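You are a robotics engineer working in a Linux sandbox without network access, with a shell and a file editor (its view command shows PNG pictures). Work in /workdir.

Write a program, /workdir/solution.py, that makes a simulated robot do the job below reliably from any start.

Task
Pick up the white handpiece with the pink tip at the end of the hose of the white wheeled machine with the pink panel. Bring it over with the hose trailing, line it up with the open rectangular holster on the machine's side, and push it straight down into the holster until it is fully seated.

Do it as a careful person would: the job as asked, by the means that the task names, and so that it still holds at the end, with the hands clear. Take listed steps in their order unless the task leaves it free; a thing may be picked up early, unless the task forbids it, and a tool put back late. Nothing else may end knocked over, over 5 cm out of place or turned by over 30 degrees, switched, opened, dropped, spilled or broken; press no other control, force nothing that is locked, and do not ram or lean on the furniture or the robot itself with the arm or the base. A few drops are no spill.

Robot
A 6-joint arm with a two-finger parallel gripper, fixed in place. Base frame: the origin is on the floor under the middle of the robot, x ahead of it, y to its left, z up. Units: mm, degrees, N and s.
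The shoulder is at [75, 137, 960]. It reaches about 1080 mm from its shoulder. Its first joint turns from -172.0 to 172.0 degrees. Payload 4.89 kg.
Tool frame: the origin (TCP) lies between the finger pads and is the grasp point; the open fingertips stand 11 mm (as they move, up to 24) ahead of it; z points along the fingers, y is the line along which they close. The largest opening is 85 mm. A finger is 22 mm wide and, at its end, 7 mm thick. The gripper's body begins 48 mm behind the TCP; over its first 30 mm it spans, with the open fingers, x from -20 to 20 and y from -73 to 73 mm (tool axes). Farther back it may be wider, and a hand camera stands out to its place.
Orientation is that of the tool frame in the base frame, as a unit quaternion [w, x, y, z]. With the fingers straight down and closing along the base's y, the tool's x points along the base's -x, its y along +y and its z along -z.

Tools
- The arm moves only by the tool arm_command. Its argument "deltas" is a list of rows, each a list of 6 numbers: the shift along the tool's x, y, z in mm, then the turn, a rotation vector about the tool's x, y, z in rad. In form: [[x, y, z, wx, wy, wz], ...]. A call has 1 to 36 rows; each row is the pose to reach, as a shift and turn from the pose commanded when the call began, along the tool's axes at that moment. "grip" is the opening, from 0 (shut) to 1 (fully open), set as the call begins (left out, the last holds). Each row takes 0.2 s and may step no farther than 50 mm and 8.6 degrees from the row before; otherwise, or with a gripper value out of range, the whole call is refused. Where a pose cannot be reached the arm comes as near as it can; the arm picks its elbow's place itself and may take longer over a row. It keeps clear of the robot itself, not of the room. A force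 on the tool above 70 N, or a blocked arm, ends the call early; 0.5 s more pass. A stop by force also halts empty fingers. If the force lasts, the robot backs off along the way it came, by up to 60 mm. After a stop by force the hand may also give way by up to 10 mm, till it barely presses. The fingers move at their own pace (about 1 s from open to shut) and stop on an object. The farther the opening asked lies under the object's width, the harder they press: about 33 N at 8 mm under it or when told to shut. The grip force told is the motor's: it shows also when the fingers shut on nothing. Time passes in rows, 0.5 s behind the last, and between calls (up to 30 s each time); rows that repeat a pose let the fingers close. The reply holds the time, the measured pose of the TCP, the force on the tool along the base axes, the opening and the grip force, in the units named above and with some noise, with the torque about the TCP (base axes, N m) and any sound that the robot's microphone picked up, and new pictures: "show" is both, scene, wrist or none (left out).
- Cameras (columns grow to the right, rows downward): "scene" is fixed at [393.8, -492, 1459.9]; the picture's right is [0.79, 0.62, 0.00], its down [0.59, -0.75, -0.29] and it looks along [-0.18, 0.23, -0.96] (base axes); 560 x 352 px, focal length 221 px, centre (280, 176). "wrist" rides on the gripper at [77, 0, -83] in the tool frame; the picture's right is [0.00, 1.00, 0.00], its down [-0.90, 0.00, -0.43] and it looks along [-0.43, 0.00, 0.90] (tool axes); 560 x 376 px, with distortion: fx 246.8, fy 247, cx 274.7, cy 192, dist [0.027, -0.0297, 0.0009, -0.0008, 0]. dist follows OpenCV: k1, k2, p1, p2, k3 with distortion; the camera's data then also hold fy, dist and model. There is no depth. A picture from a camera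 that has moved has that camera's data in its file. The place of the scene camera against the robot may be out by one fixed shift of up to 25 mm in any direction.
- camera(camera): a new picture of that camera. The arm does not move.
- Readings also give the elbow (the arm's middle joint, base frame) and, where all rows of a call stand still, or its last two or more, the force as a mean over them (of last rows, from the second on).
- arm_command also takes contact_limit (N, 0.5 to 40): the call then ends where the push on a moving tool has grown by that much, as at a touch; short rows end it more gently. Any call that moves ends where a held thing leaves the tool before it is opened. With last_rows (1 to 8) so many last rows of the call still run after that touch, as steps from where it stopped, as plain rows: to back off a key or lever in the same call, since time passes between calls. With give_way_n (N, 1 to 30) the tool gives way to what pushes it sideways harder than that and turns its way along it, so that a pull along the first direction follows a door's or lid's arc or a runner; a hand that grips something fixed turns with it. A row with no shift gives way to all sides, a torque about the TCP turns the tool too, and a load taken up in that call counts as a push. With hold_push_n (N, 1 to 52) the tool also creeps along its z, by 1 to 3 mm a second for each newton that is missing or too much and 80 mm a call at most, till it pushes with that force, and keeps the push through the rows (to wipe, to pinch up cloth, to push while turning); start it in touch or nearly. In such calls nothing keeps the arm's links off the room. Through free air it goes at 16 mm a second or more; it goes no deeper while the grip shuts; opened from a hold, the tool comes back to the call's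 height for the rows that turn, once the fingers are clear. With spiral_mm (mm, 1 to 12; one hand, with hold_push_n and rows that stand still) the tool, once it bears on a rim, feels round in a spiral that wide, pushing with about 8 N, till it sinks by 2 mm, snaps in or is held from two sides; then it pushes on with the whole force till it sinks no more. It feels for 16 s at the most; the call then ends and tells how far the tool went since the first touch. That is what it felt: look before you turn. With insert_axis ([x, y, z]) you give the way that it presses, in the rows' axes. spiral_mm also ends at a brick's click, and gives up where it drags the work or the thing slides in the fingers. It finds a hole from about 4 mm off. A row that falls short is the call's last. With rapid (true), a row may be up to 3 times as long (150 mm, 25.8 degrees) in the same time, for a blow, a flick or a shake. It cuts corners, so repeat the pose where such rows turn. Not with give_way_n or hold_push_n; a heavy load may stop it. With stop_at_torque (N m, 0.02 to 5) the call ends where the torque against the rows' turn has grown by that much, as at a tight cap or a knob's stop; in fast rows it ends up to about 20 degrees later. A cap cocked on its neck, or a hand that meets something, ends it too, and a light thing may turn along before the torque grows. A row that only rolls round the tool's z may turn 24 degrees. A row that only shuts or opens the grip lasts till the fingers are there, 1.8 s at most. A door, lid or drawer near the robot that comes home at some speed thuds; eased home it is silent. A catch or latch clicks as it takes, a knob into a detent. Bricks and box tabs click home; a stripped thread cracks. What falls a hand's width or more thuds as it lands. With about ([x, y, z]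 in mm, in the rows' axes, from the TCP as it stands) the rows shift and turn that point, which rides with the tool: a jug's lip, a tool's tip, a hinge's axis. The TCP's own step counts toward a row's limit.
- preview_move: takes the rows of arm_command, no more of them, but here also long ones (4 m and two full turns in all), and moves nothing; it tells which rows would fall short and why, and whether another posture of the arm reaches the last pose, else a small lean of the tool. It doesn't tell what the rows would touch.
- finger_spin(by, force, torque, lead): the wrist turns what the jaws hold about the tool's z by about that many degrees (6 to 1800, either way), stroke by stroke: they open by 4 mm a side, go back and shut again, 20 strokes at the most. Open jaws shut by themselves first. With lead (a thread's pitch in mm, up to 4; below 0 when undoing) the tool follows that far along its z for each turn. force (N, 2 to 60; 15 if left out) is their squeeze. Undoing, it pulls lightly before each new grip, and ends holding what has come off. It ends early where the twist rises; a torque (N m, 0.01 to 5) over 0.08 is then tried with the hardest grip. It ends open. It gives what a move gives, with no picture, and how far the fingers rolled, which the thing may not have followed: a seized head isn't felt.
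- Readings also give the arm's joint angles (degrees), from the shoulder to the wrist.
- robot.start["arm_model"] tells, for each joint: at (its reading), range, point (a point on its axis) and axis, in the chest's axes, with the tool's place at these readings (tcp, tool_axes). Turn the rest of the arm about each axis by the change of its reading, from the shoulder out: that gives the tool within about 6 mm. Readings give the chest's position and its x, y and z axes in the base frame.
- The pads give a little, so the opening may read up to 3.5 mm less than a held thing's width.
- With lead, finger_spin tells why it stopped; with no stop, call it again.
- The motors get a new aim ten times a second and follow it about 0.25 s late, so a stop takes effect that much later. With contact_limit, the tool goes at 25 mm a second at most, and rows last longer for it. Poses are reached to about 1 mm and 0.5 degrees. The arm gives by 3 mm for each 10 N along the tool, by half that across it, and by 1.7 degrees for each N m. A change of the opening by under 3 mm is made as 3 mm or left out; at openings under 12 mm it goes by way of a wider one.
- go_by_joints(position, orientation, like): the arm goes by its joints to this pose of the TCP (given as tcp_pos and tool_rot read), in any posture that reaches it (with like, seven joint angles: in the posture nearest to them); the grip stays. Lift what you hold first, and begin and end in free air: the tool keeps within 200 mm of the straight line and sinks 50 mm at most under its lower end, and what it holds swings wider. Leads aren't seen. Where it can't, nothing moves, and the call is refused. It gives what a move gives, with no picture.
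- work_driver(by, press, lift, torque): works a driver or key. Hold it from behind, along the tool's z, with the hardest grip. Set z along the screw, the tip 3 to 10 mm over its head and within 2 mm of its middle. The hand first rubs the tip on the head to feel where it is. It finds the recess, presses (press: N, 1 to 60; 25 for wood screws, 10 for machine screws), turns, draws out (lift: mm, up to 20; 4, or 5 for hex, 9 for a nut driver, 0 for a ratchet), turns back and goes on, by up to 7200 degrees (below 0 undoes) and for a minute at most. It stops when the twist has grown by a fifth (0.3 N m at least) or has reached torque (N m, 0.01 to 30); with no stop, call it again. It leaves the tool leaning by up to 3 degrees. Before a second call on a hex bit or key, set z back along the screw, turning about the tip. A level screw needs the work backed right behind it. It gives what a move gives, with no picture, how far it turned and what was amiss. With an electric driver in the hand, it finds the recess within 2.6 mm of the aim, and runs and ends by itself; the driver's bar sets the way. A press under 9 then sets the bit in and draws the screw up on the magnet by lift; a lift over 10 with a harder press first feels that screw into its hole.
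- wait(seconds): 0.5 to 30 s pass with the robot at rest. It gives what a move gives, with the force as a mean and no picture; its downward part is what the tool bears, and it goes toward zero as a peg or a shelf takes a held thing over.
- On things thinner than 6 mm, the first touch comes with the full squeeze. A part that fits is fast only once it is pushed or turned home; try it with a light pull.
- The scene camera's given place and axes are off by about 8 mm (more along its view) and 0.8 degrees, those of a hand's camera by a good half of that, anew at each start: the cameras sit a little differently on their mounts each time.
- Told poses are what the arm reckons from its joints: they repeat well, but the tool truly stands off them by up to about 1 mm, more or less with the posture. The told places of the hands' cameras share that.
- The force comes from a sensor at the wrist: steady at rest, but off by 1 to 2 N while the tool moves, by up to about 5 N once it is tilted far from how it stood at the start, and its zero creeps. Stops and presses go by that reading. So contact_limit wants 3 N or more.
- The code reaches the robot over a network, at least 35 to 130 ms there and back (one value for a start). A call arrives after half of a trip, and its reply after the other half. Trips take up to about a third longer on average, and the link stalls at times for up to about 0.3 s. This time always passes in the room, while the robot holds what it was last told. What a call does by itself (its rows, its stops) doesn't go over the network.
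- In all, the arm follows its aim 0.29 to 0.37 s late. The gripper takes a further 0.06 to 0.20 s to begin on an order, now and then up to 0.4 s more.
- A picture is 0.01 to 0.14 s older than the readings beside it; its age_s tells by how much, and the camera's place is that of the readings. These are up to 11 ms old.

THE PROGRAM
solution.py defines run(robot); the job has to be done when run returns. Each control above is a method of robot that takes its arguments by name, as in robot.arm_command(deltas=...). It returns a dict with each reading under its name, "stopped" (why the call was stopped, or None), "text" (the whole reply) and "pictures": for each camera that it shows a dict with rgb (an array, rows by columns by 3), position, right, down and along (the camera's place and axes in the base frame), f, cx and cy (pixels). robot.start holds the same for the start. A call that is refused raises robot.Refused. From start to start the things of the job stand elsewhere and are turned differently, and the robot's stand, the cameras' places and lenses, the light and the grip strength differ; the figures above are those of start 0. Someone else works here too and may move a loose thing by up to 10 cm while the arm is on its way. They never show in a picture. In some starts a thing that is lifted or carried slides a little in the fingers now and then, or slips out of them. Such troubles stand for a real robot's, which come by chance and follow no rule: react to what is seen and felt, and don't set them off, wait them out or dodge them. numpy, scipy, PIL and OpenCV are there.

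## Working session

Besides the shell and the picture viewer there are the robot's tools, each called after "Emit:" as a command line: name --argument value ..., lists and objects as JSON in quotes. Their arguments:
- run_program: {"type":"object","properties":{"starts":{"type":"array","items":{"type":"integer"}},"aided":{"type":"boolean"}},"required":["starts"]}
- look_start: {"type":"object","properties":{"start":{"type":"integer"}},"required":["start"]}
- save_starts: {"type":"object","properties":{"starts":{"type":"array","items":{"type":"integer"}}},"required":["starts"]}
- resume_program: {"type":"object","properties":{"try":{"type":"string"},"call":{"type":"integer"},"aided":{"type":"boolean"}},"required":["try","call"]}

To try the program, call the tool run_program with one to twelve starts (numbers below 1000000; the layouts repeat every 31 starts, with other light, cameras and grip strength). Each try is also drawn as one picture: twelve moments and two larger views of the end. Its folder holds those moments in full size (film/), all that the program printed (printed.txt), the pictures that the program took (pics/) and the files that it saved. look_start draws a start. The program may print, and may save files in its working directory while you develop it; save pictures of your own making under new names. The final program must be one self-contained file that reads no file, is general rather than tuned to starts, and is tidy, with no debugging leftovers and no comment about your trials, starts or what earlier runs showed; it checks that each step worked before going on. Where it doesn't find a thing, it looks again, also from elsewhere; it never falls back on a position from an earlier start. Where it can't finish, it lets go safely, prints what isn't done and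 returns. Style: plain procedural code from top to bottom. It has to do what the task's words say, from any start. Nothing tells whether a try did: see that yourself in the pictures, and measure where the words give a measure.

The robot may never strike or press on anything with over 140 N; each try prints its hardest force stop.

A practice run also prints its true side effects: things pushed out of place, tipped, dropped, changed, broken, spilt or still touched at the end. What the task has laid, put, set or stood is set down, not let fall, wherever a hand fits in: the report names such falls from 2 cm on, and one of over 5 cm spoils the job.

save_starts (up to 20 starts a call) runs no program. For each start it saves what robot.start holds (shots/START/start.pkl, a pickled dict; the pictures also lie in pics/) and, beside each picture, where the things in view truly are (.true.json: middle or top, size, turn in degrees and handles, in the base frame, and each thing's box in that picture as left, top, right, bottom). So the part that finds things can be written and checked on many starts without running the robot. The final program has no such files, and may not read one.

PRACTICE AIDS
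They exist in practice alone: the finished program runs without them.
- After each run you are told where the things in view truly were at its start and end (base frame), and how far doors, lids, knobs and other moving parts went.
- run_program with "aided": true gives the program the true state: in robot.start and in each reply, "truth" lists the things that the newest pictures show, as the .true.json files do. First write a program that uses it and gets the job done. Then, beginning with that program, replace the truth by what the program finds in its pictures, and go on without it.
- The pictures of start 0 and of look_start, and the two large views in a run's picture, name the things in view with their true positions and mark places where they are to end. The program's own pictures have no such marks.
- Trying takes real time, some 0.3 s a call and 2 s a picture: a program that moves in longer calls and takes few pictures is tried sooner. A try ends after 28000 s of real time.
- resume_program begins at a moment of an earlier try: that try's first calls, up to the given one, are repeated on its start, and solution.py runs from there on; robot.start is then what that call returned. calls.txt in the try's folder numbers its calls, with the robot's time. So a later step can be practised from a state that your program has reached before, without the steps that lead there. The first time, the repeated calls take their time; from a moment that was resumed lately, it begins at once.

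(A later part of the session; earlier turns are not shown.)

```bash
cd /workdir && cp runs/005_start0/solution.py solution.py && sed -n 35,90p solution.py; for s in 0 1 2 5 6 7; do echo == $s; tail -5 runs/005_start$s/printed.txt | cut -c1-250; done
```

```text
    r=S['r']=robot.start
    r=go(robot,[650,-300,1080],down(0),show='wrist')
    hp=thing(r,'light pulse handpiece'); ho=thing(r,'handpiece holster')
    c=np.array(hp['centre']); t=np.array(ho['top']); a=hp['yaw']+90; b=ho['yaw']+90
    a=HEAD.get(int(hp['yaw']),a)
    flip=0
    if NEAREST and abs(a-b)>90: b+=180*np.sign(a-b)
    if max(a,b)>135: flip=-180
    U,W=(GU,GW) if not flip else (38,64)
    print('a,b',a,b,flip)
    g=c+rz(a)@[U,0,W-50]
    def step(tag,p,R,**k):
        r=go(robot,p,R,**k)
        m=rz(-yaw[0])
        print(tag,r['clock'],r['tcp_pos'],'F',np.round(m@r['wrist_force'],1),'T',np.round(m@r['wrist_torque'],2),'w',r['gripper_width'],r['joint angles'][-1],r['stopped'] and r['stopped'][:40])
        if 'show' in k: hpinfo(r)
        return r
    yaw=[a]
    step('over',[g[0],g[1],1000],down((a+flip)/2),grip=0.7 if U<0 else 1)
    step('over',g+[0,0,130],down(a+flip))
    step('at',g,down(a+flip),step=15,hold=3,show='wrist')
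    r=call(robot,deltas=[[0]*6]*6,grip=0); brief(r,'grip')
    e=t+rz(b)@[U,0,W]
    step('lift',[g[0],g[1],e[2]+70],down(a+flip),step=15,show='wrist',hold=3)
    mid=np.array([e[0],min(g[1],e[1]-170),e[2]+70])
    n=int(np.ceil(abs(a-b)/45))
    for i in range(1,n+1):
        yaw[0]=a+(b-a)*i/n
        step('turn %d'%yaw[0],np.array([g[0],g[1],mid[2]])*(1-i/n)+mid*i/n,down(yaw[0]+flip),rstep=5,hold=3)
    step('carry',e+[0,0,70],down(b+flip),step=20,show='wrist',hold=3)
    r=step('in',e+[0,0,-10],down(b+flip),step=4,show='wrist',contact_limit=6,hold=0)
    r=call(robot,deltas=[[0]*6]*10,hold_push_n=15,show='wrist'); brief(r,'push'); hpinfo(r)
    r=call(robot,deltas=[[0]*6]*10,hold_push_n=3)
    r=call(robot,deltas=[[0]*6]*5,grip=(r['gripper_width']+9)/85); brief(r,'open')
    step('up',e+[0,0,140],down(b+flip),step=10,show='wrist',hold=3)
    robot.wait(seconds=3)
    hpinfo(robot.camera(camera='wrist'))
    save()
== 0
      hp ([677.0, -195.0, 745.0], -100.0, 42, [647.0, 842.0]) ([-0.66, 0.11, -0.74], -0.0)
open 51.2 [654.8, -191.7, 758.4] [-0.001, -0.002, 1.0, -0.002] F [-0.3, -0.1, -0.1] T [0.01, -0.04, 0.01] w 45.5 0.1 [-30.1, 37.1, 0.0, 102.5, 139.6, 90.2, -30.3] None
up 56.7 [652.7, -190.6, 961.2] F [-0.1  0.1 -0.1] T [ 0.   -0.02 -0.01] w 45.5 -30.2 None
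      hp ([304.0, -91.0, 75.0], 165.0, 90, [-5.0, 155.0]) None
      hp ([304.0, -91.0, 75.0], 165.0, 90, [-5.0, 155.0]) None
== 1
      hp ([640.0, -260.0, 829.0], -96.0, 0, [779.0, 879.0]) ([0.0, 0.0, -1.0], -0.0)
open 47.1 [620.0, -257.0, 821.3] [0.003, 0.05, 0.999, -0.004] F [2.7, 1.8, 1.9] T [0.19, -0.03, -0.3] w 39.9 11.6 [-37.1, 29.9, 0.0, 102.9, 133.3, 90.3, -31.4] None
up 52.0 [621.5, -254.7, 959.9] F [ 0.3  1.1 -0.1] T [-0.17  0.05  0.  ] w 40.3 -30.9 None
      hp ([552.0, -559.0, 730.0], 106.0, 90, [658.0, 802.0]) None
      hp ([552.0, -559.0, 730.0], 106.0, 90, [658.0, 802.0]) None
== 2
      hp ([680.0, -151.0, 762.0], -78.0, 50, [660.0, 864.0]) None
open 39.9 [653.4, -156.3, 788.1] [0.003, -0.032, 0.999, 0.004] F [-0.2, -0.8, 0.8] T [0.14, -0.02, 0.0] w 44.7 0.1 [-27.6, 32.9, 0.0, 104.1, 137.1, 89.4, -31.4] None
up 44.8 [652.8, -159.1, 960.5] F [-0.3  0.  -0.2] T [-0.   -0.04  0.  ] w 44.7 -31.4 None
      hp ([454.0, -135.0, 48.0], -171.0, 92, [-3.0, 99.0]) None
      hp ([454.0, -135.0, 48.0], -171.0, 92, [-3.0, 99.0]) None
== 5
      hp ([672.0, -201.0, 830.0], -93.0, 1, [779.0, 882.0]) ([0.02, 0.0, -1.0], -0.0)
open 31.5 [652.1, -200.1, 823.9] [0.002, 0.026, 1.0, -0.003] F [-0.2, 0.1, -0.2] T [-0.02, -0.02, 0.01] w 41.6 0.1 [-31.0, 30.5, 0.0, 101.2, 132.1, 90.1, -28.1] None
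up 35.6 [651.6, -199.6, 960.5] F [-0.1 -0.3 -0.6] T [ 0.05 -0.01 -0.02] w 41.6 -28.1 None
      hp ([671.0, -189.0, 834.0], -93.0, 19, [776.0, 892.0]) ([0.01, -0.32, -0.95], -0.0)
      hp ([671.0, -189.0, 834.0], -93.0, 19, [776.0, 892.0]) ([0.01, -0.32, -0.95], -0.0)
== 6
      hp ([739.0, -143.0, 850.0], -83.0, 17, [777.0, 924.0]) ([-0.28, -0.04, -0.96], -0.0)
open 40.2 [776.5, -137.4, 858.2] [0.018, 0.999, 0.041, -0.019] F [1.6, -2.2, 0.7] T [-0.05, -0.03, 0.07] w 61.6 1.4 [-20.5, 40.5, 0.0, 76.9, 116.3, 92.7, 154.9] None
up 44.1 [772.9, -138.8, 979.1] F [ 0.   0.4 -0.5] T [-0.04  0.    0.  ] w 60.8 156.3 None
      hp ([648.0, -330.0, 714.0], 50.0, 3, [658.0, 769.0]) ([0.06, -0.02, -1.0], -0.0)
      hp ([625.0, -173.0, 44.0], 168.0, 97, [-3.0, 92.0]) None
== 7
      hp ([750.0, -97.0, 854.0], -83.0, 20, [776.0, 931.0]) ([-0.33, -0.05, -0.94], -0.0)
open 36.7 [721.0, -98.7, 860.0] [0.004, -0.048, 0.999, 0.001] F [-2.4, 2.7, 0.2] T [0.06, -0.04, 0.08] w 42.0 1.5 [-20.2, 32.3, 0.0, 91.5, 124.2, 89.7, -25.6] None
up 40.2 [717.9, -102.1, 959.5] F [ 0.1 -0.1 -0.1] T [ 0.01  0.02 -0.01] w 41.6 -24.5 None
      hp ([774.0, -326.0, 712.0], -19.0, 0, [662.0, 762.0]) ([0.0, 0.0, -1.0], -0.0)
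      hp ([774.0, -326.0, 712.0], -19.0, 0, [662.0, 762.0]) ([0.0, 0.0, -1.0], -0.0)
```

Emit:
run_program --starts '[0,1,2,5,6,7]' --aided true

```text
start 0: the program ran to its end; ended at 60 s after 19 calls; force stops 0; side effects: handpiece on the floor; handpiece was not pressed home; picture: runs/020_start0/film.png
truly, at the start (base frame, mm): light pulse handpiece middle [666.0, -407.0, 712.0], turned 67.0 degrees; handpiece holster top [674.0, -191.0, 779.0], turned -90.0 degrees; light pulse machine plus button middle [575.0, 69.0, 789.0], slid to -0.0 (shut 0.0, open 4.0); light pulse machine minus button middle [575.0, 109.0, 789.0], slid to -0.0 (shut 0.0, open 4.0); light pulse machine ready button middle [575.0, -41.0, 789.0], slid to -0.0 (shut 0.0, open 4.0)
truly, at the end (base frame, mm): light pulse handpiece middle [314.0, -70.0, 77.0], turned 149.0 degrees; handpiece holster top [307.0, 28.0, 779.0], turned -145.0 degrees
truly, parts that move: light pulse machine plus button slides from 0 (shut) to 4 (open) mm: -0 at the start, -0 to -0 on the way, -0 at the end; light pulse machine minus button slides from 0 (shut) to 4 (open) mm: -0 at the start, -0 to -0 on the way, -0 at the end; light pulse machine ready button slides from 0 (shut) to 4 (open) mm: -0 at the start, -0 to -0 on the way, -0 at the end; handpiece trigger button slides from 0 (shut) to 4 (open) mm: -0 at the start, -0 to -0 on the way, -0 at the end
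a,b -203 0.0 0
over 6.5 [684.9, -414.5, 999.8] F [0.4 0.3 0.6] T [-0.04  0.04  0.01] w 59.1 57.5 None
over 10.0 [684.3, -415.4, 834.5] F [0.4 0.1 0.7] T [-0.01  0.06  0.02] w 59.1 159.1 None
at 13.1 [684.6, -416.0, 703.6] F [ 0.3 -0.3  0.3] T [0.04 0.04 0.01] w 59.1 159.0 None
      hp ([666.0, -407.0, 712.0], 67.0, 0, [662.0, 762.0]) ([0.0, 0.0, -1.0], -0.0)
grip 15.6 [684.7, -415.9, 703.6] [0.001, 0.98, -0.199, 0.0] F [0.6, 1.2, 0.3] T [-0.07, 0.01, 0.01] w 32.0 32.9 [-43.9, 54.4, 0.0, 77.4, 132.0, 90.1, 159.1] None
lift 19.6 [683.8, -413.9, 891.5] F [ 1.1  0.  -8.2] T [ 0.19 -0.11  0.15] w 32.0 159.0 None
      hp ([665.0, -406.0, 900.0], 67.0, 0, [849.0, 950.0]) ([-0.01, 0.0, -1.0], -0.0)
turn -162 22.7 [679.0, -415.8, 891.3] F [-0.9  2.1 -6.1] T [ 0.21  0.2  -0.46] w 32.0 119.0 None
turn -121 25.8 [673.4, -414.2, 891.5] F [-0.4  3.7 -4.9] T [ 0.49  0.28 -0.97] w 32.0 78.0 None
turn -81 28.9 [667.7, -415.2, 890.9] F [ 2.4  8.9 -7. ] T [ 0.56 -0.18 -2.03] w 40.5 38.2 None
turn -40 32.0 [661.9, -414.2, 891.1] F [11.1 10.6 -6.2] T [ 0.63 -0.35 -3.15] w 47.6 -2.6 None
turn 0 35.3 [649.0, -416.1, 890.0] F [ 0.   1.1 -7.1] T [ 0.39 -0.05 -0.8 ] w 46.0 -50.1 None
carry 39.1 [649.8, -191.4, 888.2] F [-1.2 -0.2 -7.5] T [ 0.4  -0.06 -0.52] w 40.0 -31.1 None
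      hp ([672.0, -197.0, 873.0], -104.0, 30, [783.0, 963.0]) ([-0.46, 0.21, -0.86], -0.0)
in 43.8 [654.0, -190.7, 810.7] F [ 0.5  0.3 -5.7] T [ 0.26  0.18 -0.48] w 37.3 -30.1 None
      hp ([677.0, -196.0, 790.0], -102.0, 40, [694.0, 887.0]) ([-0.63, 0.13, -0.76], -0.0)
push 46.5 [654.1, -190.2, 771.3] [-0.003, 0.0, 1.0, -0.002] F [1.1, -0.2, -5.6] T [0.31, 0.3, -0.47] w 36.3 32.8 [-30.0, 35.7, 0.0, 102.3, 137.8, 90.3, -30.1] None
      hp ([678.0, -195.0, 749.0], -100.0, 43, [652.0, 847.0]) ([-0.67, 0.11, -0.74], -0.0)
open 51.4 [653.7, -191.1, 761.6] [-0.001, 0.0, 1.0, 0.0] F [-0.4, 0.2, -0.4] T [-0.03, -0.05, 0.0] w 46.0 0.0 [-30.2, 36.7, 0.0, 102.6, 139.2, 90.0, -30.2] None
up 56.7 [654.1, -191.0, 961.5] F [-0.2  0.  -0.1] T [ 0.   -0.03 -0.01] w 46.0 -30.2 None
      hp ([314.0, -70.0, 77.0], 149.0, 91, [-5.0, 160.0]) None
      hp ([314.0, -70.0, 77.0], 149.0, 91, [-5.0, 160.0]) None

start 1: the program ran to its end; ended at 56 s after 18 calls; force stops 0; side effects: none; picture: runs/020_start1/film.png
truly, at the start (base frame, mm): light pulse handpiece middle [665.0, -557.0, 712.0], turned 122.0 degrees; handpiece holster top [641.0, -258.0, 779.0], turned -96.0 degrees
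truly, at the end (base frame, mm): light pulse handpiece middle [653.0, -273.0, 831.0], turned -103.0 degrees; handpiece holster top [642.0, -258.0, 779.0], turned -96.0 degrees; handpiece trigger button middle [636.0, -275.0, 835.0], slid to -0.0 (shut 0.0, open 4.0); light pulse machine ready button middle [557.0, -100.0, 789.0], slid to -0.0 (shut 0.0, open 4.0); light pulse machine plus button middle [569.0, 10.0, 789.0], slid to -0.0 (shut 0.0, open 4.0); handpiece hose middle [500.0, -220.0, 644.0]; light pulse machine minus button middle [573.0, 49.0, 789.0], slid to -0.0 (shut 0.0, open 4.0)
truly, parts that move: light pulse machine ready button slides from 0 (shut) to 4 (open) mm: -0 at the start, -0 to -0 on the way, -0 at the end; light pulse machine plus button slides from 0 (shut) to 4 (open) mm: -0 at the start, -0 to -0 on the way, -0 at the end; handpiece trigger button slides from 0 (shut) to 4 (open) mm: -0 at the start, -0 to -0 on the way, -0 at the end; light pulse machine minus button slides from 0 (shut) to 4 (open) mm: -0 at the start, -0 to -0 on the way, -0 at the end
a,b -148 -6.0 0
over 5.6 [681.6, -546.3, 1000.7] F [-0.2 -0.7  0.5] T [ 0.1  -0.04  0.  ] w 59.2 23.4 None
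over 8.6 [682.2, -546.8, 834.1] F [0.4 0.  0.6] T [-0.01  0.06  0.01] w 59.2 97.1 None
at 11.8 [681.7, -546.3, 703.5] F [-0.9 -0.5  0.2] T [ 0.08 -0.14  0.  ] w 59.2 97.5 None
      hp ([665.0, -557.0, 712.0], 122.0, 0, [662.0, 762.0]) ([0.0, 0.0, -1.0], -0.0)
grip 14.4 [681.6, -546.1, 703.6] [-0.001, 0.961, 0.276, 0.0] F [-0.2, 1.7, -0.1] T [-0.24, 0.05, 0.02] w 31.9 32.7 [-50.6, 63.8, 0.0, 57.2, 120.9, 90.0, 97.4] None
lift 18.4 [682.2, -545.5, 890.6] F [  0.4  -3.8 -11.5] T [ 0.27 -0.37  0.48] w 31.9 96.8 None
      hp ([666.0, -556.0, 899.0], 123.0, 2, [846.0, 952.0]) ([-0.02, -0.03, -1.0], -0.0)
turn -112 21.2 [667.5, -546.9, 891.6] F [-1.9  1.2 -6.6] T [ 0.18  0.07 -0.26] w 31.9 62.4 None
turn -77 24.2 [650.8, -547.2, 890.6] F [-0.8  1.4 -7.4] T [ 0.36  0.12 -0.48] w 31.9 24.8 None
turn -41 27.2 [636.6, -545.1, 890.5] F [-0.   3.3 -7.1] T [ 0.5   0.25 -0.73] w 31.9 -11.6 None
turn -6 30.2 [621.1, -546.4, 891.0] F [ 1.5  4.4 -6.4] T [ 0.84  0.14 -0.85] w 32.3 -47.9 None
carry 34.6 [613.9, -257.6, 883.3] F [ 1.2  1.2 -6.1] T [ 0.46 -0.   -0.26] w 32.3 -32.4 None
      hp ([633.0, -260.0, 891.0], -96.0, 0, [841.0, 942.0]) ([0.01, 0.0, -1.0], -0.0)
in 39.0 [620.9, -256.7, 820.8] F [ 2.3  2.1 -2.4] T [ 0.2  -0.03 -0.23] w 31.9 -30.8 stopped in row 19: the force on the tool
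      hp ([640.0, -259.0, 829.0], -97.0, 0, [779.0, 879.0]) ([0.0, 0.01, -1.0], -0.0)
push 41.9 [620.4, -257.2, 820.5] [-0.001, 0.053, 0.999, -0.005] F [-0.3, 2.8, 10.5] T [0.35, 0.19, -0.27] w 31.9 32.6 [-37.0, 30.1, 0.0, 102.6, 132.9, 90.6, -30.9] None
      hp ([640.0, -260.0, 829.0], -97.0, 0, [779.0, 879.0]) ([0.0, 0.0, -1.0], -0.0)
open 47.5 [620.4, -257.4, 821.8] [-0.002, 0.056, 0.998, 0.001] F [0.4, -1.3, 0.3] T [-0.14, 0.07, -0.02] w 42.0 1.8 [-37.2, 30.1, 0.0, 102.2, 132.0, 90.0, -30.7] None
up 51.7 [620.1, -253.1, 958.9] F [ 0.4  0.5 -0.2] T [-0.09  0.08 -0.01] w 41.6 -31.6 None
      hp ([653.0, -273.0, 831.0], -103.0, 58, [778.0, 884.0]) ([0.09, 0.85, -0.53], -0.0)
      hp ([653.0, -273.0, 831.0], -103.0, 58, [778.0, 884.0]) ([0.09, 0.85, -0.53], -0.0)

start 2: the program ran to its end; ended at 48 s after 16 calls; force stops 0; side effects: handpiece on the floor; handpiece was dropped, not set down; picture: runs/020_start2/film.png
truly, at the start (base frame, mm): light pulse handpiece middle [767.0, -410.0, 712.0], turned 2.0 degrees; handpiece holster top [673.0, -157.0, 779.0], turned -86.0 degrees; light pulse machine plus button middle [555.0, 94.0, 789.0], slid to -0.0 (shut 0.0, open 4.0); light pulse machine minus button middle [552.0, 134.0, 789.0], slid to -0.0 (shut 0.0, open 4.0); light pulse machine ready button middle [562.0, -16.0, 789.0], slid to -0.0 (shut 0.0, open 4.0)
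truly, at the end (base frame, mm): light pulse handpiece middle [472.0, -128.0, 47.0], turned -176.0 degrees; handpiece holster top [671.0, -78.0, 779.0], turned -88.0 degrees; light pulse machine ready button middle [565.0, 67.0, 789.0], slid to -0.0 (shut 0.0, open 4.0); light pulse machine plus button middle [561.0, 177.0, 789.0], slid to -0.0 (shut 0.0, open 4.0); light pulse machine minus button middle [560.0, 217.0, 789.0], slid to -0.0 (shut 0.0, open 4.0)
truly, parts that move: light pulse machine plus button slides from 0 (shut) to 4 (open) mm: -0 at the start, -0 to -0 on the way, -0 at the end; light pulse machine minus button slides from 0 (shut) to 4 (open) mm: -0 at the start, -0 to -0 on the way, -0 at the end; light pulse machine ready button slides from 0 (shut) to 4 (open) mm: -0 at the start, -0 to -0 on the way, -0 at the end; handpiece trigger button slides from 0 (shut) to 4 (open) mm: -0 at the start, -0 to -0 on the way, -0 at the end
a,b 92.0 4.0 0
over 5.3 [768.2, -430.3, 1000.5] F [0.4 0.5 0.8] T [-0.06  0.04  0.01] w 59.2 -86.8 None
over 7.4 [767.5, -429.8, 833.5] F [-0.3  0.1  1.3] T [-0.01 -0.04  0.  ] w 59.2 -132.2 None
at 10.6 [768.2, -429.5, 704.2] F [-0.4  0.2  0.9] T [-0.02 -0.06  0.02] w 59.2 -132.8 None
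      hp ([767.0, -410.0, 712.0], 2.0, 0, [662.0, 762.0]) ([0.0, 0.0, -1.0], -0.0)
grip 13.1 [767.9, -429.5, 704.2] [-0.001, 0.72, -0.694, -0.001] F [-1.7, -0.2, 1.1] T [0.06, -0.01, 0.0] w 31.9 32.5 [-40.6, 63.8, 0.0, 57.0, 120.7, 89.8, -132.7] None
lift 17.1 [768.1, -429.9, 890.9] F [ 1.4  1.3 -7.7] T [-0.24 -0.1  -0.28] w 31.9 -132.4 None
      hp ([768.0, -410.0, 898.0], 2.0, 0, [848.0, 949.0]) ([0.01, 0.0, -1.0], -0.0)
turn 48 20.2 [711.0, -431.3, 891.2] F [-0.8 -1.3 -6.2] T [-0.2   0.22  0.32] w 31.9 -92.1 None
turn 4 23.4 [652.2, -429.7, 892.1] F [-0.5 -2.9 -5. ] T [-0.42  0.38  0.67] w 31.9 -50.7 None
carry 27.5 [657.5, -158.9, 893.3] F [ 0.5 -7.  -2.4] T [-0.41  0.27  0.35] w 39.1 -30.9 None
      hp ([685.0, -153.0, 873.0], -75.0, 43, [773.0, 973.0]) ([-0.61, -0.3, -0.73], -0.0)
in 32.5 [653.3, -156.2, 809.0] F [-0.9 -2.9 -3.6] T [-0.14  0.36  0.73] w 36.8 -32.2 None
      hp ([679.0, -149.0, 784.0], -75.0, 49, [683.0, 886.0]) ([-0.73, -0.21, -0.65], -0.0)
push 35.2 [653.0, -156.0, 787.4] [-0.005, -0.04, 0.999, 0.008] F [-1.2, -2.9, -3.6] T [-0.16, 0.3, 0.76] w 36.8 32.7 [-27.6, 33.1, 0.0, 103.5, 135.7, 89.5, -32.2] None
      hp ([678.0, -149.0, 762.0], -75.0, 49, [661.0, 864.0]) ([-0.73, -0.21, -0.65], -0.0)
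open 39.9 [653.4, -156.5, 786.1] [0.003, -0.031, 0.999, 0.004] F [-0.4, -0.5, 0.8] T [0.08, -0.06, 0.0] w 46.1 0.0 [-27.6, 33.1, 0.0, 104.2, 137.4, 89.4, -31.3] None
up 44.8 [652.5, -158.3, 960.8] F [-0.9 -0.   0. ] T [ 0.01 -0.12 -0.01] w 46.1 -31.6 None
      hp ([472.0, -128.0, 47.0], -176.0, 93, [-3.0, 96.0]) None
      hp ([472.0, -128.0, 47.0], -176.0, 93, [-3.0, 96.0]) None

start 5: the program ran to its end; ended at 39 s after 15 calls; force stops 0; side effects: none; picture: runs/020_start5/film.png
truly, at the start (base frame, mm): light pulse handpiece middle [678.0, -337.0, 712.0], turned -99.0 degrees; handpiece holster top [672.0, -201.0, 779.0], turned -93.0 degrees; light pulse machine ready button middle [579.0, -48.0, 789.0], slid to -0.0 (shut 0.0, open 4.0); light pulse machine plus button middle [584.0, 62.0, 789.0], slid to -0.0 (shut 0.0, open 4.0); light pulse machine minus button middle [586.0, 102.0, 789.0], slid to -0.0 (shut 0.0, open 4.0); handpiece trigger button middle [661.0, -334.0, 717.0], slid to -0.0 (shut 0.0, open 4.0)
truly, at the end (base frame, mm): light pulse handpiece middle [671.0, -196.0, 831.0], turned -91.0 degrees; handpiece holster top [672.0, -201.0, 779.0], turned -93.0 degrees; handpiece trigger button middle [654.0, -195.0, 836.0], slid to -0.0 (shut 0.0, open 4.0); light pulse machine ready button middle [579.0, -48.0, 789.0], slid to -0.0 (shut 0.0, open 4.0); light pulse machine plus button middle [584.0, 62.0, 789.0], slid to -0.0 (shut 0.0, open 4.0); light pulse machine minus button middle [586.0, 102.0, 789.0], slid to -0.0 (shut 0.0, open 4.0); handpiece hose middle [485.0, -161.0, 635.0]
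truly, parts that move: light pulse machine ready button slides from 0 (shut) to 4 (open) mm: -0 at the start, -0 to -0 on the way, -0 at the end; light pulse machine plus button slides from 0 (shut) to 4 (open) mm: -0 at the start, -0 to -0 on the way, -0 at the end; light pulse machine minus button slides from 0 (shut) to 4 (open) mm: -0 at the start, -0 to -0 on the way, -0 at the end; handpiece trigger button slides from 0 (shut) to 4 (open) mm: -0 at the start, -0 to -0 on the way, -0 at the end
a,b -9.0 -3.0 0
over 4.0 [657.8, -334.0, 999.7] F [-0.   0.2  0.1] T [-0.03 -0.    0.  ] w 59.1 -36.1 None
over 6.1 [657.7, -334.4, 834.5] F [ 0.1  0.1 -0.1] T [-0.02  0.01  0.02] w 59.1 -31.3 None
at 9.2 [658.6, -333.6, 704.6] F [ 0.   0.  -0.1] T [0.01 0.01 0.01] w 59.1 -31.4 None
      hp ([678.0, -337.0, 712.0], -99.0, 0, [662.0, 762.0]) ([0.0, 0.0, -1.0], -0.0)
grip 11.7 [658.6, -333.6, 704.6] [0.001, 0.079, 0.997, -0.001] F [0.0, -0.1, -0.2] T [-0.01, 0.01, 0.02] w 32.0 27.1 [-40.4, 48.1, 0.0, 91.3, 139.5, 90.0, -31.4] None
lift 15.6 [657.8, -334.2, 890.1] F [-0.4  0.  -9.3] T [-0.07 -0.31 -0.03] w 32.0 -31.4 None
      hp ([673.0, -336.0, 899.0], -99.0, 9, [836.0, 963.0]) ([0.15, -0.03, -0.99], -0.0)
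turn -3 17.4 [653.0, -370.3, 891.5] F [-0.   0.9 -9.3] T [-0.02 -0.22 -0.14] w 32.0 -40.1 None
carry 20.5 [651.8, -200.2, 891.0] F [-0.2 -1.1 -9.9] T [-0.27 -0.36  0.15] w 32.0 -28.2 None
      hp ([664.0, -201.0, 901.0], -93.0, 14, [830.0, 971.0]) ([0.25, -0.02, -0.97], -0.0)
in 24.2 [651.3, -200.3, 839.5] F [ 0.4 -0.6 -7.8] T [-0.28 -0.03  0.14] w 32.0 -27.7 stopped in row 16: the force on the tool
      hp ([664.0, -201.0, 849.0], -93.0, 14, [779.0, 919.0]) ([0.24, -0.02, -0.97], -0.0)
push 26.9 [652.5, -199.7, 823.9] [-0.008, 0.027, 1.0, -0.001] F [2.4, -1.9, 0.2] T [-0.13, 0.28, 0.2] w 32.0 26.6 [-30.8, 30.9, 0.0, 100.1, 130.3, 90.5, -27.7] None
      hp ([671.0, -201.0, 829.0], -93.0, 1, [779.0, 880.0]) ([0.01, 0.0, -1.0], -0.0)
open 31.7 [651.8, -199.1, 823.3] [0.0, 0.027, 1.0, -0.003] F [-0.1, 0.4, -0.2] T [-0.05, -0.03, 0.0] w 41.6 0.1 [-30.9, 30.6, 0.0, 101.0, 131.8, 90.3, -27.8] None
up 35.8 [651.5, -200.7, 960.6] F [ 0.  -0.1 -0.6] T [ 0.02  0.01 -0.01] w 41.6 -28.1 None
      hp ([671.0, -196.0, 831.0], -91.0, 8, [777.0, 885.0]) ([0.01, -0.13, -0.99], -0.0)
      hp ([671.0, -196.0, 831.0], -91.0, 8, [777.0, 885.0]) ([0.01, -0.13, -0.99], -0.0)

start 6: the program ran to its end; ended at 47 s after 18 calls; force stops 0; side effects: none; picture: runs/020_start6/film.png
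truly, at the start (base frame, mm): light pulse handpiece middle [735.0, -294.0, 712.0], turned 57.0 degrees; charging dock middle [-2986.0, -586.0, 894.0], turned 9.0 degrees; handpiece hose middle [637.0, -287.0, 666.0]; handpiece trigger button middle [749.0, -303.0, 717.0], slid to -0.0 (shut 0.0, open 4.0)
truly, at the end (base frame, mm): light pulse handpiece middle [741.0, -144.0, 854.0], turned -82.0 degrees; charging dock middle [-2986.0, -586.0, 894.0], turned 9.0 degrees; handpiece trigger button middle [727.0, -146.0, 865.0], slid to -0.0 (shut 0.0, open 4.0); light pulse machine ready button middle [631.0, 5.0, 789.0], slid to -0.0 (shut 0.0, open 4.0); light pulse machine plus button middle [627.0, 115.0, 789.0], slid to -0.0 (shut 0.0, open 4.0); handpiece hose middle [527.0, -152.0, 716.0]; light pulse machine minus button middle [625.0, 155.0, 789.0], slid to -0.0 (shut 0.0, open 4.0)
truly, parts that move: handpiece trigger button slides from 0 (shut) to 4 (open) mm: -0 at the start, -0 to -0 on the way, -0 at the end; light pulse machine ready button slides from 0 (shut) to 4 (open) mm: -0 at the start, -0 to -0 on the way, -0 at the end; light pulse machine plus button slides from 0 (shut) to 4 (open) mm: -0 at the start, -0 to -0 on the way, -0 at the end; light pulse machine minus button slides from 0 (shut) to 4 (open) mm: -0 at the start, -0 to -0 on the way, -0 at the end
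a,b 147 2.0 -180
over 3.1 [703.8, -273.4, 1000.9] F [0.6 0.3 0. ] T [-0.05  0.08  0.  ] w 85.3 -17.6 None
over 4.8 [702.3, -272.6, 855.1] F [ 0.3  0.3 -0.2] T [-0.05  0.03  0.01] w 85.3 -1.0 None
at 7.8 [703.1, -273.0, 726.7] F [0.3 0.2 0.1] T [-0.04  0.03  0.01] w 85.3 -1.2 None
      hp ([735.0, -294.0, 712.0], 57.0, 0, [662.0, 762.0]) None
grip 10.3 [703.1, -273.0, 726.8] [0.001, 0.285, 0.959, 0.003] F [-0.4, -0.2, -0.1] T [0.08, -0.03, 0.0] w 49.9 25.5 [-34.2, 47.2, 0.0, 88.4, 135.5, 89.6, -1.1] None
lift 14.2 [703.5, -273.3, 912.6] F [ 1.2 -0.5 -8. ] T [-0.16 -0.36 -0.08] w 49.9 -1.2 None
      hp ([735.0, -294.0, 895.0], 57.0, 3, [840.0, 951.0]) None
turn 110 17.0 [721.9, -282.3, 913.0] F [ 0.3  0.8 -8.2] T [-0.25 -0.33  0.01] w 49.9 35.4 None
turn 74 19.9 [738.1, -290.5, 913.2] F [-0.6  0.2 -7.4] T [-0.24 -0.03  0.29] w 49.9 71.5 None
turn 38 22.8 [756.5, -300.6, 913.8] F [-1.8 -1.  -6.9] T [-0.42  0.16  0.69] w 49.9 107.6 None
turn 2 25.6 [773.4, -309.5, 912.4] F [-1.5 -3.1 -5.9] T [-0.5   0.33  1.  ] w 50.4 144.8 None
carry 28.7 [777.3, -137.9, 916.7] F [-1.8 -3.3 -5.4] T [-0.42  0.47  0.93] w 51.5 156.4 None
      hp ([740.0, -142.0, 908.0], -84.0, 14, [838.0, 978.0]) ([-0.23, -0.01, -0.97], -0.0)
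in 32.7 [776.4, -137.3, 857.2] F [-1.9 -2.5 -5.3] T [-0.45  0.51  0.95] w 51.5 155.2 stopped in row 17: the force on the tool
      hp ([740.0, -143.0, 850.0], -82.0, 16, [777.0, 924.0]) ([-0.28, -0.04, -0.96], -0.0)
push 35.4 [776.3, -137.8, 856.9] [0.005, 0.999, 0.034, -0.006] F [-4.9, -3.7, 8.2] T [-0.14, 0.42, 1.02] w 51.5 26.1 [-21.2, 40.2, 0.0, 78.1, 117.9, 90.8, 154.9] None
      hp ([740.0, -143.0, 850.0], -82.0, 16, [777.0, 923.0]) ([-0.27, -0.04, -0.96], -0.0)
open 39.9 [776.5, -137.0, 858.6] [0.014, 0.999, 0.041, -0.013] F [0.0, 0.2, -0.7] T [-0.02, 0.0, -0.01] w 61.1 0.1 [-20.7, 40.3, 0.0, 77.5, 117.0, 92.1, 154.6] None
up 43.8 [774.1, -139.1, 980.6] F [-0.1  0.2 -0.8] T [-0.01  0.    0.  ] w 61.1 156.3 None
      hp ([741.0, -144.0, 854.0], -82.0, 20, [776.0, 932.0]) ([-0.34, -0.05, -0.94], -0.0)
      hp ([741.0, -144.0, 854.0], -82.0, 20, [776.0, 932.0]) ([-0.34, -0.05, -0.94], -0.0)

start 7: the program ran to its end; ended at 43 s after 16 calls; force stops 0; side effects: handpiece is still touched; picture: runs/020_start7/film.png
truly, at the start (base frame, mm): light pulse handpiece middle [784.0, -362.0, 712.0], turned -18.0 degrees; handpiece holster top [739.0, -99.0, 779.0], turned -85.0 degrees; light pulse machine minus button middle [614.0, 191.0, 789.0], slid to -0.0 (shut 0.0, open 4.0); light pulse machine plus button middle [618.0, 151.0, 789.0], slid to -0.0 (shut 0.0, open 4.0); light pulse machine ready button middle [627.0, 41.0, 789.0], slid to -0.0 (shut 0.0, open 4.0)
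truly, at the end (base frame, mm): light pulse handpiece middle [751.0, -145.0, 862.0], turned 0.0 degrees; handpiece holster top [739.0, -99.0, 779.0], turned -85.0 degrees; handpiece trigger button middle [745.0, -160.0, 869.0], slid to -0.0 (shut 0.0, open 4.0); light pulse machine ready button middle [627.0, 42.0, 789.0], slid to -0.0 (shut 0.0, open 4.0); handpiece hose middle [620.0, -202.0, 685.0]; light pulse machine plus button middle [618.0, 151.0, 789.0], slid to -0.0 (shut 0.0, open 4.0); light pulse machine minus button middle [615.0, 191.0, 789.0], slid to -0.0 (shut 0.0, open 4.0)
truly, parts that move: light pulse machine minus button slides from 0 (shut) to 4 (open) mm: -0 at the start, -0 to -0 on the way, -0 at the end; light pulse machine plus button slides from 0 (shut) to 4 (open) mm: -0 at the start, -0 to -0 on the way, -0 at the end; light pulse machine ready button slides from 0 (shut) to 4 (open) mm: -0 at the start, -0 to -0 on the way, -0 at the end; handpiece trigger button slides from 0 (shut) to 4 (open) mm: -0 at the start, -0 to -0 on the way, -0 at the end
a,b 72.0 5.0 0
over 5.5 [777.4, -380.5, 999.3] F [ 0.1 -0.1  0.6] T [0.01 0.01 0.01] w 59.1 -73.4 None
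over 7.4 [778.8, -380.4, 834.0] F [-0.1 -0.4  0.7] T [ 0.07 -0.01  0.01] w 59.1 -109.2 None
at 10.5 [777.9, -381.3, 704.3] F [-0.4 -0.4  0.7] T [ 0.08 -0.04  0.02] w 59.1 -109.7 None
      hp ([784.0, -362.0, 712.0], -18.0, 0, [662.0, 762.0]) ([0.0, 0.0, -1.0], -0.0)
grip 13.0 [777.8, -381.2, 704.4] [0.001, -0.588, 0.809, -0.002] F [-0.3, 0.7, 0.9] T [0.11, -0.13, -0.07] w 32.0 33.5 [-37.5, 61.5, 0.0, 62.0, 123.8, 89.9, -109.5] None
lift 16.9 [778.4, -381.0, 890.8] F [ 1.   0.8 -8.4] T [-0.2  -0.09 -0.22] w 32.0 -109.5 None
      hp ([784.0, -361.0, 898.0], -18.0, 0, [848.0, 948.0]) ([0.0, 0.0, -1.0], -0.0)
turn 38 19.6 [748.9, -381.8, 891.4] F [ 0.  -0.3 -6.9] T [-0.27  0.16  0.16] w 32.0 -77.4 None
turn 5 22.3 [718.7, -381.3, 890.8] F [ 0.3 -1.7 -6.4] T [-0.32  0.34  0.44] w 32.0 -45.6 None
carry 26.6 [721.3, -100.6, 891.4] F [-0.8 -3.9 -5.8] T [-0.37  0.33  0.72] w 32.4 -25.5 None
      hp ([751.0, -97.0, 884.0], -83.0, 25, [800.0, 968.0]) ([-0.42, -0.05, -0.91], -0.0)
in 29.1 [720.8, -100.8, 866.4] F [-1.1 -3.8 -5.2] T [-0.41  0.3   0.74] w 32.4 -25.9 stopped in row 10: the force on the tool
      hp ([750.0, -97.0, 859.0], -83.0, 25, [776.0, 942.0]) ([-0.41, -0.06, -0.91], -0.0)
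push 31.8 [721.7, -100.2, 857.9] [0.01, -0.048, 0.999, 0.002] F [-3.3, -3.8, 5.1] T [-0.2, -0.27, 0.82] w 32.4 33.4 [-20.4, 32.3, 0.0, 92.0, 125.3, 89.3, -25.9] None
      hp ([750.0, -97.0, 854.0], -83.0, 20, [776.0, 931.0]) ([-0.33, -0.05, -0.94], -0.0)
open 36.9 [721.1, -98.2, 861.1] [0.003, -0.053, 0.999, -0.002] F [-1.6, 1.9, 1.3] T [-0.16, -0.08, 0.41] w 42.8 18.5 [-20.0, 32.3, 0.0, 91.3, 124.0, 90.1, -26.0] None
up 38.9 [719.6, -101.0, 913.2] F [-2.4  2.4  5.6] T [0.24 0.01 0.08] w 42.4 -24.6 stopped in row 7: the held thing left th
      hp ([752.0, -145.0, 863.0], 2.0, 44, [794.0, 931.0]) ([0.67, -0.21, -0.72], -0.0)
      hp ([751.0, -145.0, 862.0], 0.0, 45, [795.0, 929.0]) ([0.67, -0.22, -0.71], -0.0)
```

```bash
cd /workdir && for d in runs/010_* runs/011_* runs/012_* runs/013_*; do echo "$d | $(head -1 $d/out.txt | cut -c1-100) | $(tail -1 $d/out.txt | cut -c1-160)"; done; cat shots/3/pics/*wrist*.true.json | python3 -c "
import json,sys
t=json.load(sys.stdin)
print(json.dumps(t)[:1800])"
```

```text
runs/010_start0 | a,b -203 0.0 0 rel [  -8. -216.  -67.] | END hp [ 187. -163. -708.] yaw 91.0 tilt 111 None mach [0. 0. 0.] 
runs/010_start11 | a,b -52.0 -7.0 0 rel [ -12. -241.  -67.] | END hp [ 3.  1. 50.] yaw -1.0 tilt 0 [0. 0. 1.] mach [ 3. -1.  0.] 
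runs/010_start13 | a,b 45.0 -1.0 0 rel [ 105. -233.  -67.] | END hp [-1. -0. 52.] yaw 5.0 tilt 5 [-0.01  0.09  1.  ] mach [0. 0. 0.] 
runs/010_start15 | a,b -94 3.0 0 rel [  55. -188.  -67.] | END hp [ 6.  1. 52.] yaw -5.0 tilt 5 [-0.01 -0.09  1.  ] mach [ 4. -1.  0.] 
runs/010_start16 | a,b -47.0 6.0 0 rel [ -16. -266.  -67.] | END hp [ 6. -2. 50.] yaw 0.0 tilt 0 [0. 0. 1.] mach [0. 0. 0.] 
runs/010_start17 | a,b -197 7.0 0 rel [ 120. -275.  -67.] | END hp [ 92. -40. 113.] yaw -89.0 tilt 87 [ 0.   -0.99  0.05] mach [-13.   1.   0.] 
runs/010_start18 | a,b -131 -4.0 0 rel [ 111. -262.  -67.] | END hp [ 14. -18.  56.] yaw 1.0 tilt 30 [ 0.   -0.5   0.87] mach [0. 0. 0.] 
runs/010_start5 | a,b -9.0 -3.0 0 rel [  13. -135.  -67.] | END hp [ 6. -3. 50.] yaw 5.0 tilt 0 [0. 0. 1.] mach [0. 0. 0.] 
runs/010_start8 | a,b 10.0 3.0 0 rel [  50. -168.  -67.] | END hp [ 3. -1. 52.] yaw 5.0 tilt 5 [-0.02  0.09  1.  ] mach [3. 0. 0.] 
runs/010_start9 | a,b -144 0.0 0 rel [ 122. -223.  -67.] | END hp [ 126. -263.  -66.] yaw 226.0 tilt 1 None mach [0. 0. 0.] 
runs/011_start0 | a,b -203 -360.0 180 rel [  -8. -216.  -67.] | END hp [ 0. -4. 50.] yaw 6.0 tilt 0 [0. 0. 1.] mach [2. 0. 0.] 
runs/011_start1 | a,b -148 -366.0 180 rel [  55. -295.  -67.] | END hp [-3. -3. 54.] yaw 6.0 tilt 3 [ 0.05 -0.    1.  ] mach [ 1. -1.  0.] 
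runs/011_start17 | a,b -197 -353.0 180 rel [ 120. -275.  -67.] | END hp [ 1. -3. 53.] yaw 6.0 tilt 2 [0.04 0.01 1.  ] mach [0. 0. 0.] 
runs/012_start10 | a,b -2.0 -7.0 0 rel [   1. -260.  -67.] | END hp [ 3. -1. 52.] yaw 4.0 tilt 5 [-0.02  0.09  1.  ] mach [ 1. -1.  0.] 
runs/012_start12 | a,b 98.0 1.0 0 rel [  57. -325.  -67.] | END hp [  31. -258.  -66.] yaw 123.0 tilt 3 [0.05 0.03 1.  ] mach [-23.   4.   0.] 
runs/012_start14 | a,b 82.0 -5.0 0 rel [ -41. -241.  -67.] | END hp [-2. -0. 55.] yaw 5.0 tilt 5 [0.03 0.08 1.  ] mach [0. 0. 0.] 
runs/012_start18 | a,b -131 -364.0 180 rel [ 111. -262.  -67.] | END hp [-1. -4. 54.] yaw 6.0 tilt 3 [0.05 0.   1.  ] mach [0. 0. 0.] 
runs/012_start19 | a,b 42.0 -4.0 0 rel [  60. -282.  -67.] | END hp [ 0.  0. 52.] yaw 4.0 tilt 6 [-0.01  0.11  0.99] mach [0. 1. 0.] 
runs/012_start2 | a,b 92.0 4.0 0 rel [  76. -259.  -67.] | END hp [-1. -1. 59.] yaw 5.0 tilt 7 [0.09 0.08 0.99] mach [0. 2. 0.] 
runs/012_start3 | a,b 79.0 6.0 0 rel [ 111. -253.  -67.] | END hp [-6.  1. 52.] yaw 4.0 tilt 5 [-0.    0.09  1.  ] mach [0. 0. 0.] 
runs/012_start4 | a,b 79.0 6.0 0 rel [ -27. -265.  -67.] | END hp [-2. -1. 54.] yaw 5.0 tilt 5 [0.02 0.09 1.  ] mach [1. 0. 0.] 
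runs/012_start6 | a,b 147 2.0 -180 rel [  -6. -154.  -67.] | END hp [ 3. -3. 70.] yaw 6.0 tilt 15 [0.26 0.02 0.97] mach [0. 0. 0.] 
runs/013_start12 | a,b 98.0 181.0 -180 rel [  57. -325.  -67.] | END hp [ 3. -4. 50.] yaw 180.0 tilt 0 [0. 0. 1.] mach [0. 0. 0.] 
runs/013_start13 | a,b 45.0 179.0 -180 rel [ 105. -233.  -67.] | END hp [-9. -4. 50.] yaw 175.0 tilt 0 [0. 0. 1.] mach [0. 0. 0.] 
runs/013_start14 | a,b 82.0 175.0 -180 rel [ -41. -241.  -67.] | END hp [-9. -4. 50.] yaw 174.0 tilt 0 [0. 0. 1.] mach [0. 0. 0.] 
runs/013_start19 | a,b 42.0 176.0 -180 rel [  60. -282.  -67.] | END hp [-11.  -4.  50.] yaw 174.0 tilt 0 [0. 0. 1.] mach [4. 1. 0.] 
runs/013_start3 | a,b 79.0 186.0 -180 rel [ 111. -253.  -67.] | END hp [ 4. -5. 50.] yaw 174.0 tilt 0 [0. 0. 1.] mach [0. 0. 0.] 
runs/013_start4 | a,b 79.0 186.0 -180 rel [ -27. -265.  -67.] | END hp [-7. -3. 50.] yaw 174.0 tilt 1 [0.   0.02 1.  ] mach [ 0. -1.  0.] 
runs/013_start7 | a,b 72.0 185.0 -180 rel [  22. -266.  -67.] | END hp [-8. -4. 50.] yaw 174.0 tilt 0 [0. 0. 1.] mach [0. 0. 0.] 
runs/013_start9 | a,b -144 -360.0 180 rel [ 122. -223.  -67.] | END hp [ 2. -1. 56.] yaw 5.0 tilt 6 [0.05 0.09 1.  ] mach [-1.  1.  0.] 
{"time_s": 0.0, "things": [{"name": "light pulse handpiece", "centre": [801.0, -388.0, 712.0], "size": [50.0, 180.0, 100.0], "yaw": -11.0, "tilt": 0, "foot_top_z": [662.0, 762.0], "box": [116, 223, 206, 273]}, {"name": "handpiece holster", "top": [664.0, -148.0, 779.0], "size": [58.0, 192.0], "yaw": -84.0}, {"name": "charging dock", "centre": [-3044.0, -881.0, 894.0], "size": [100.0, 100.0, 69.0], "yaw": -106.0, "tilt": 0, "foot_top_z": [860.0, 929.0]}, {"name": "light pulse machine ready button", "centre": [549.0, -10.0, 789.0], "handles": [[548.0, -10.0, 792.0]], "moves": "slides", "axis": [0.35,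 0.04, -0.94], "now": -0.0, "shut_open": [0.0, 4.0], "box": [373, 123, 387, 136]}, {"name": "light pulse machine plus button", "centre": [537.0, 99.0, 789.0], "handles": [[536.0, 99.0, 792.0]], "moves": "slides", "axis": [0.35, 0.04, -0.94], "now": -0.0, "shut_open": [0.0, 4.0], "box": [458, 114, 473, 127]}, {"name": "light pulse machine minus button", "centre": [533.0, 139.0, 789.0], "handles": [[532.0, 139.0, 792.0]], "moves": "slides", "axis": [0.35, 0.04, -0.94], "now": -0.0, "shut_open": [0.0, 4.0], "box": [488, 110, 504, 125]}, {"name": "handpiece hose", "centre": [604.0, -344.0, 686.0], "corners": [[695.0, -566.0, 678.0], [782.0, -483.0, 704.0], [464.0, -69.0, 772.0], [463.0, -72.0, 745.0]], "top_z": 772.0, "box": [58, 47, 335, 241]}]}
```

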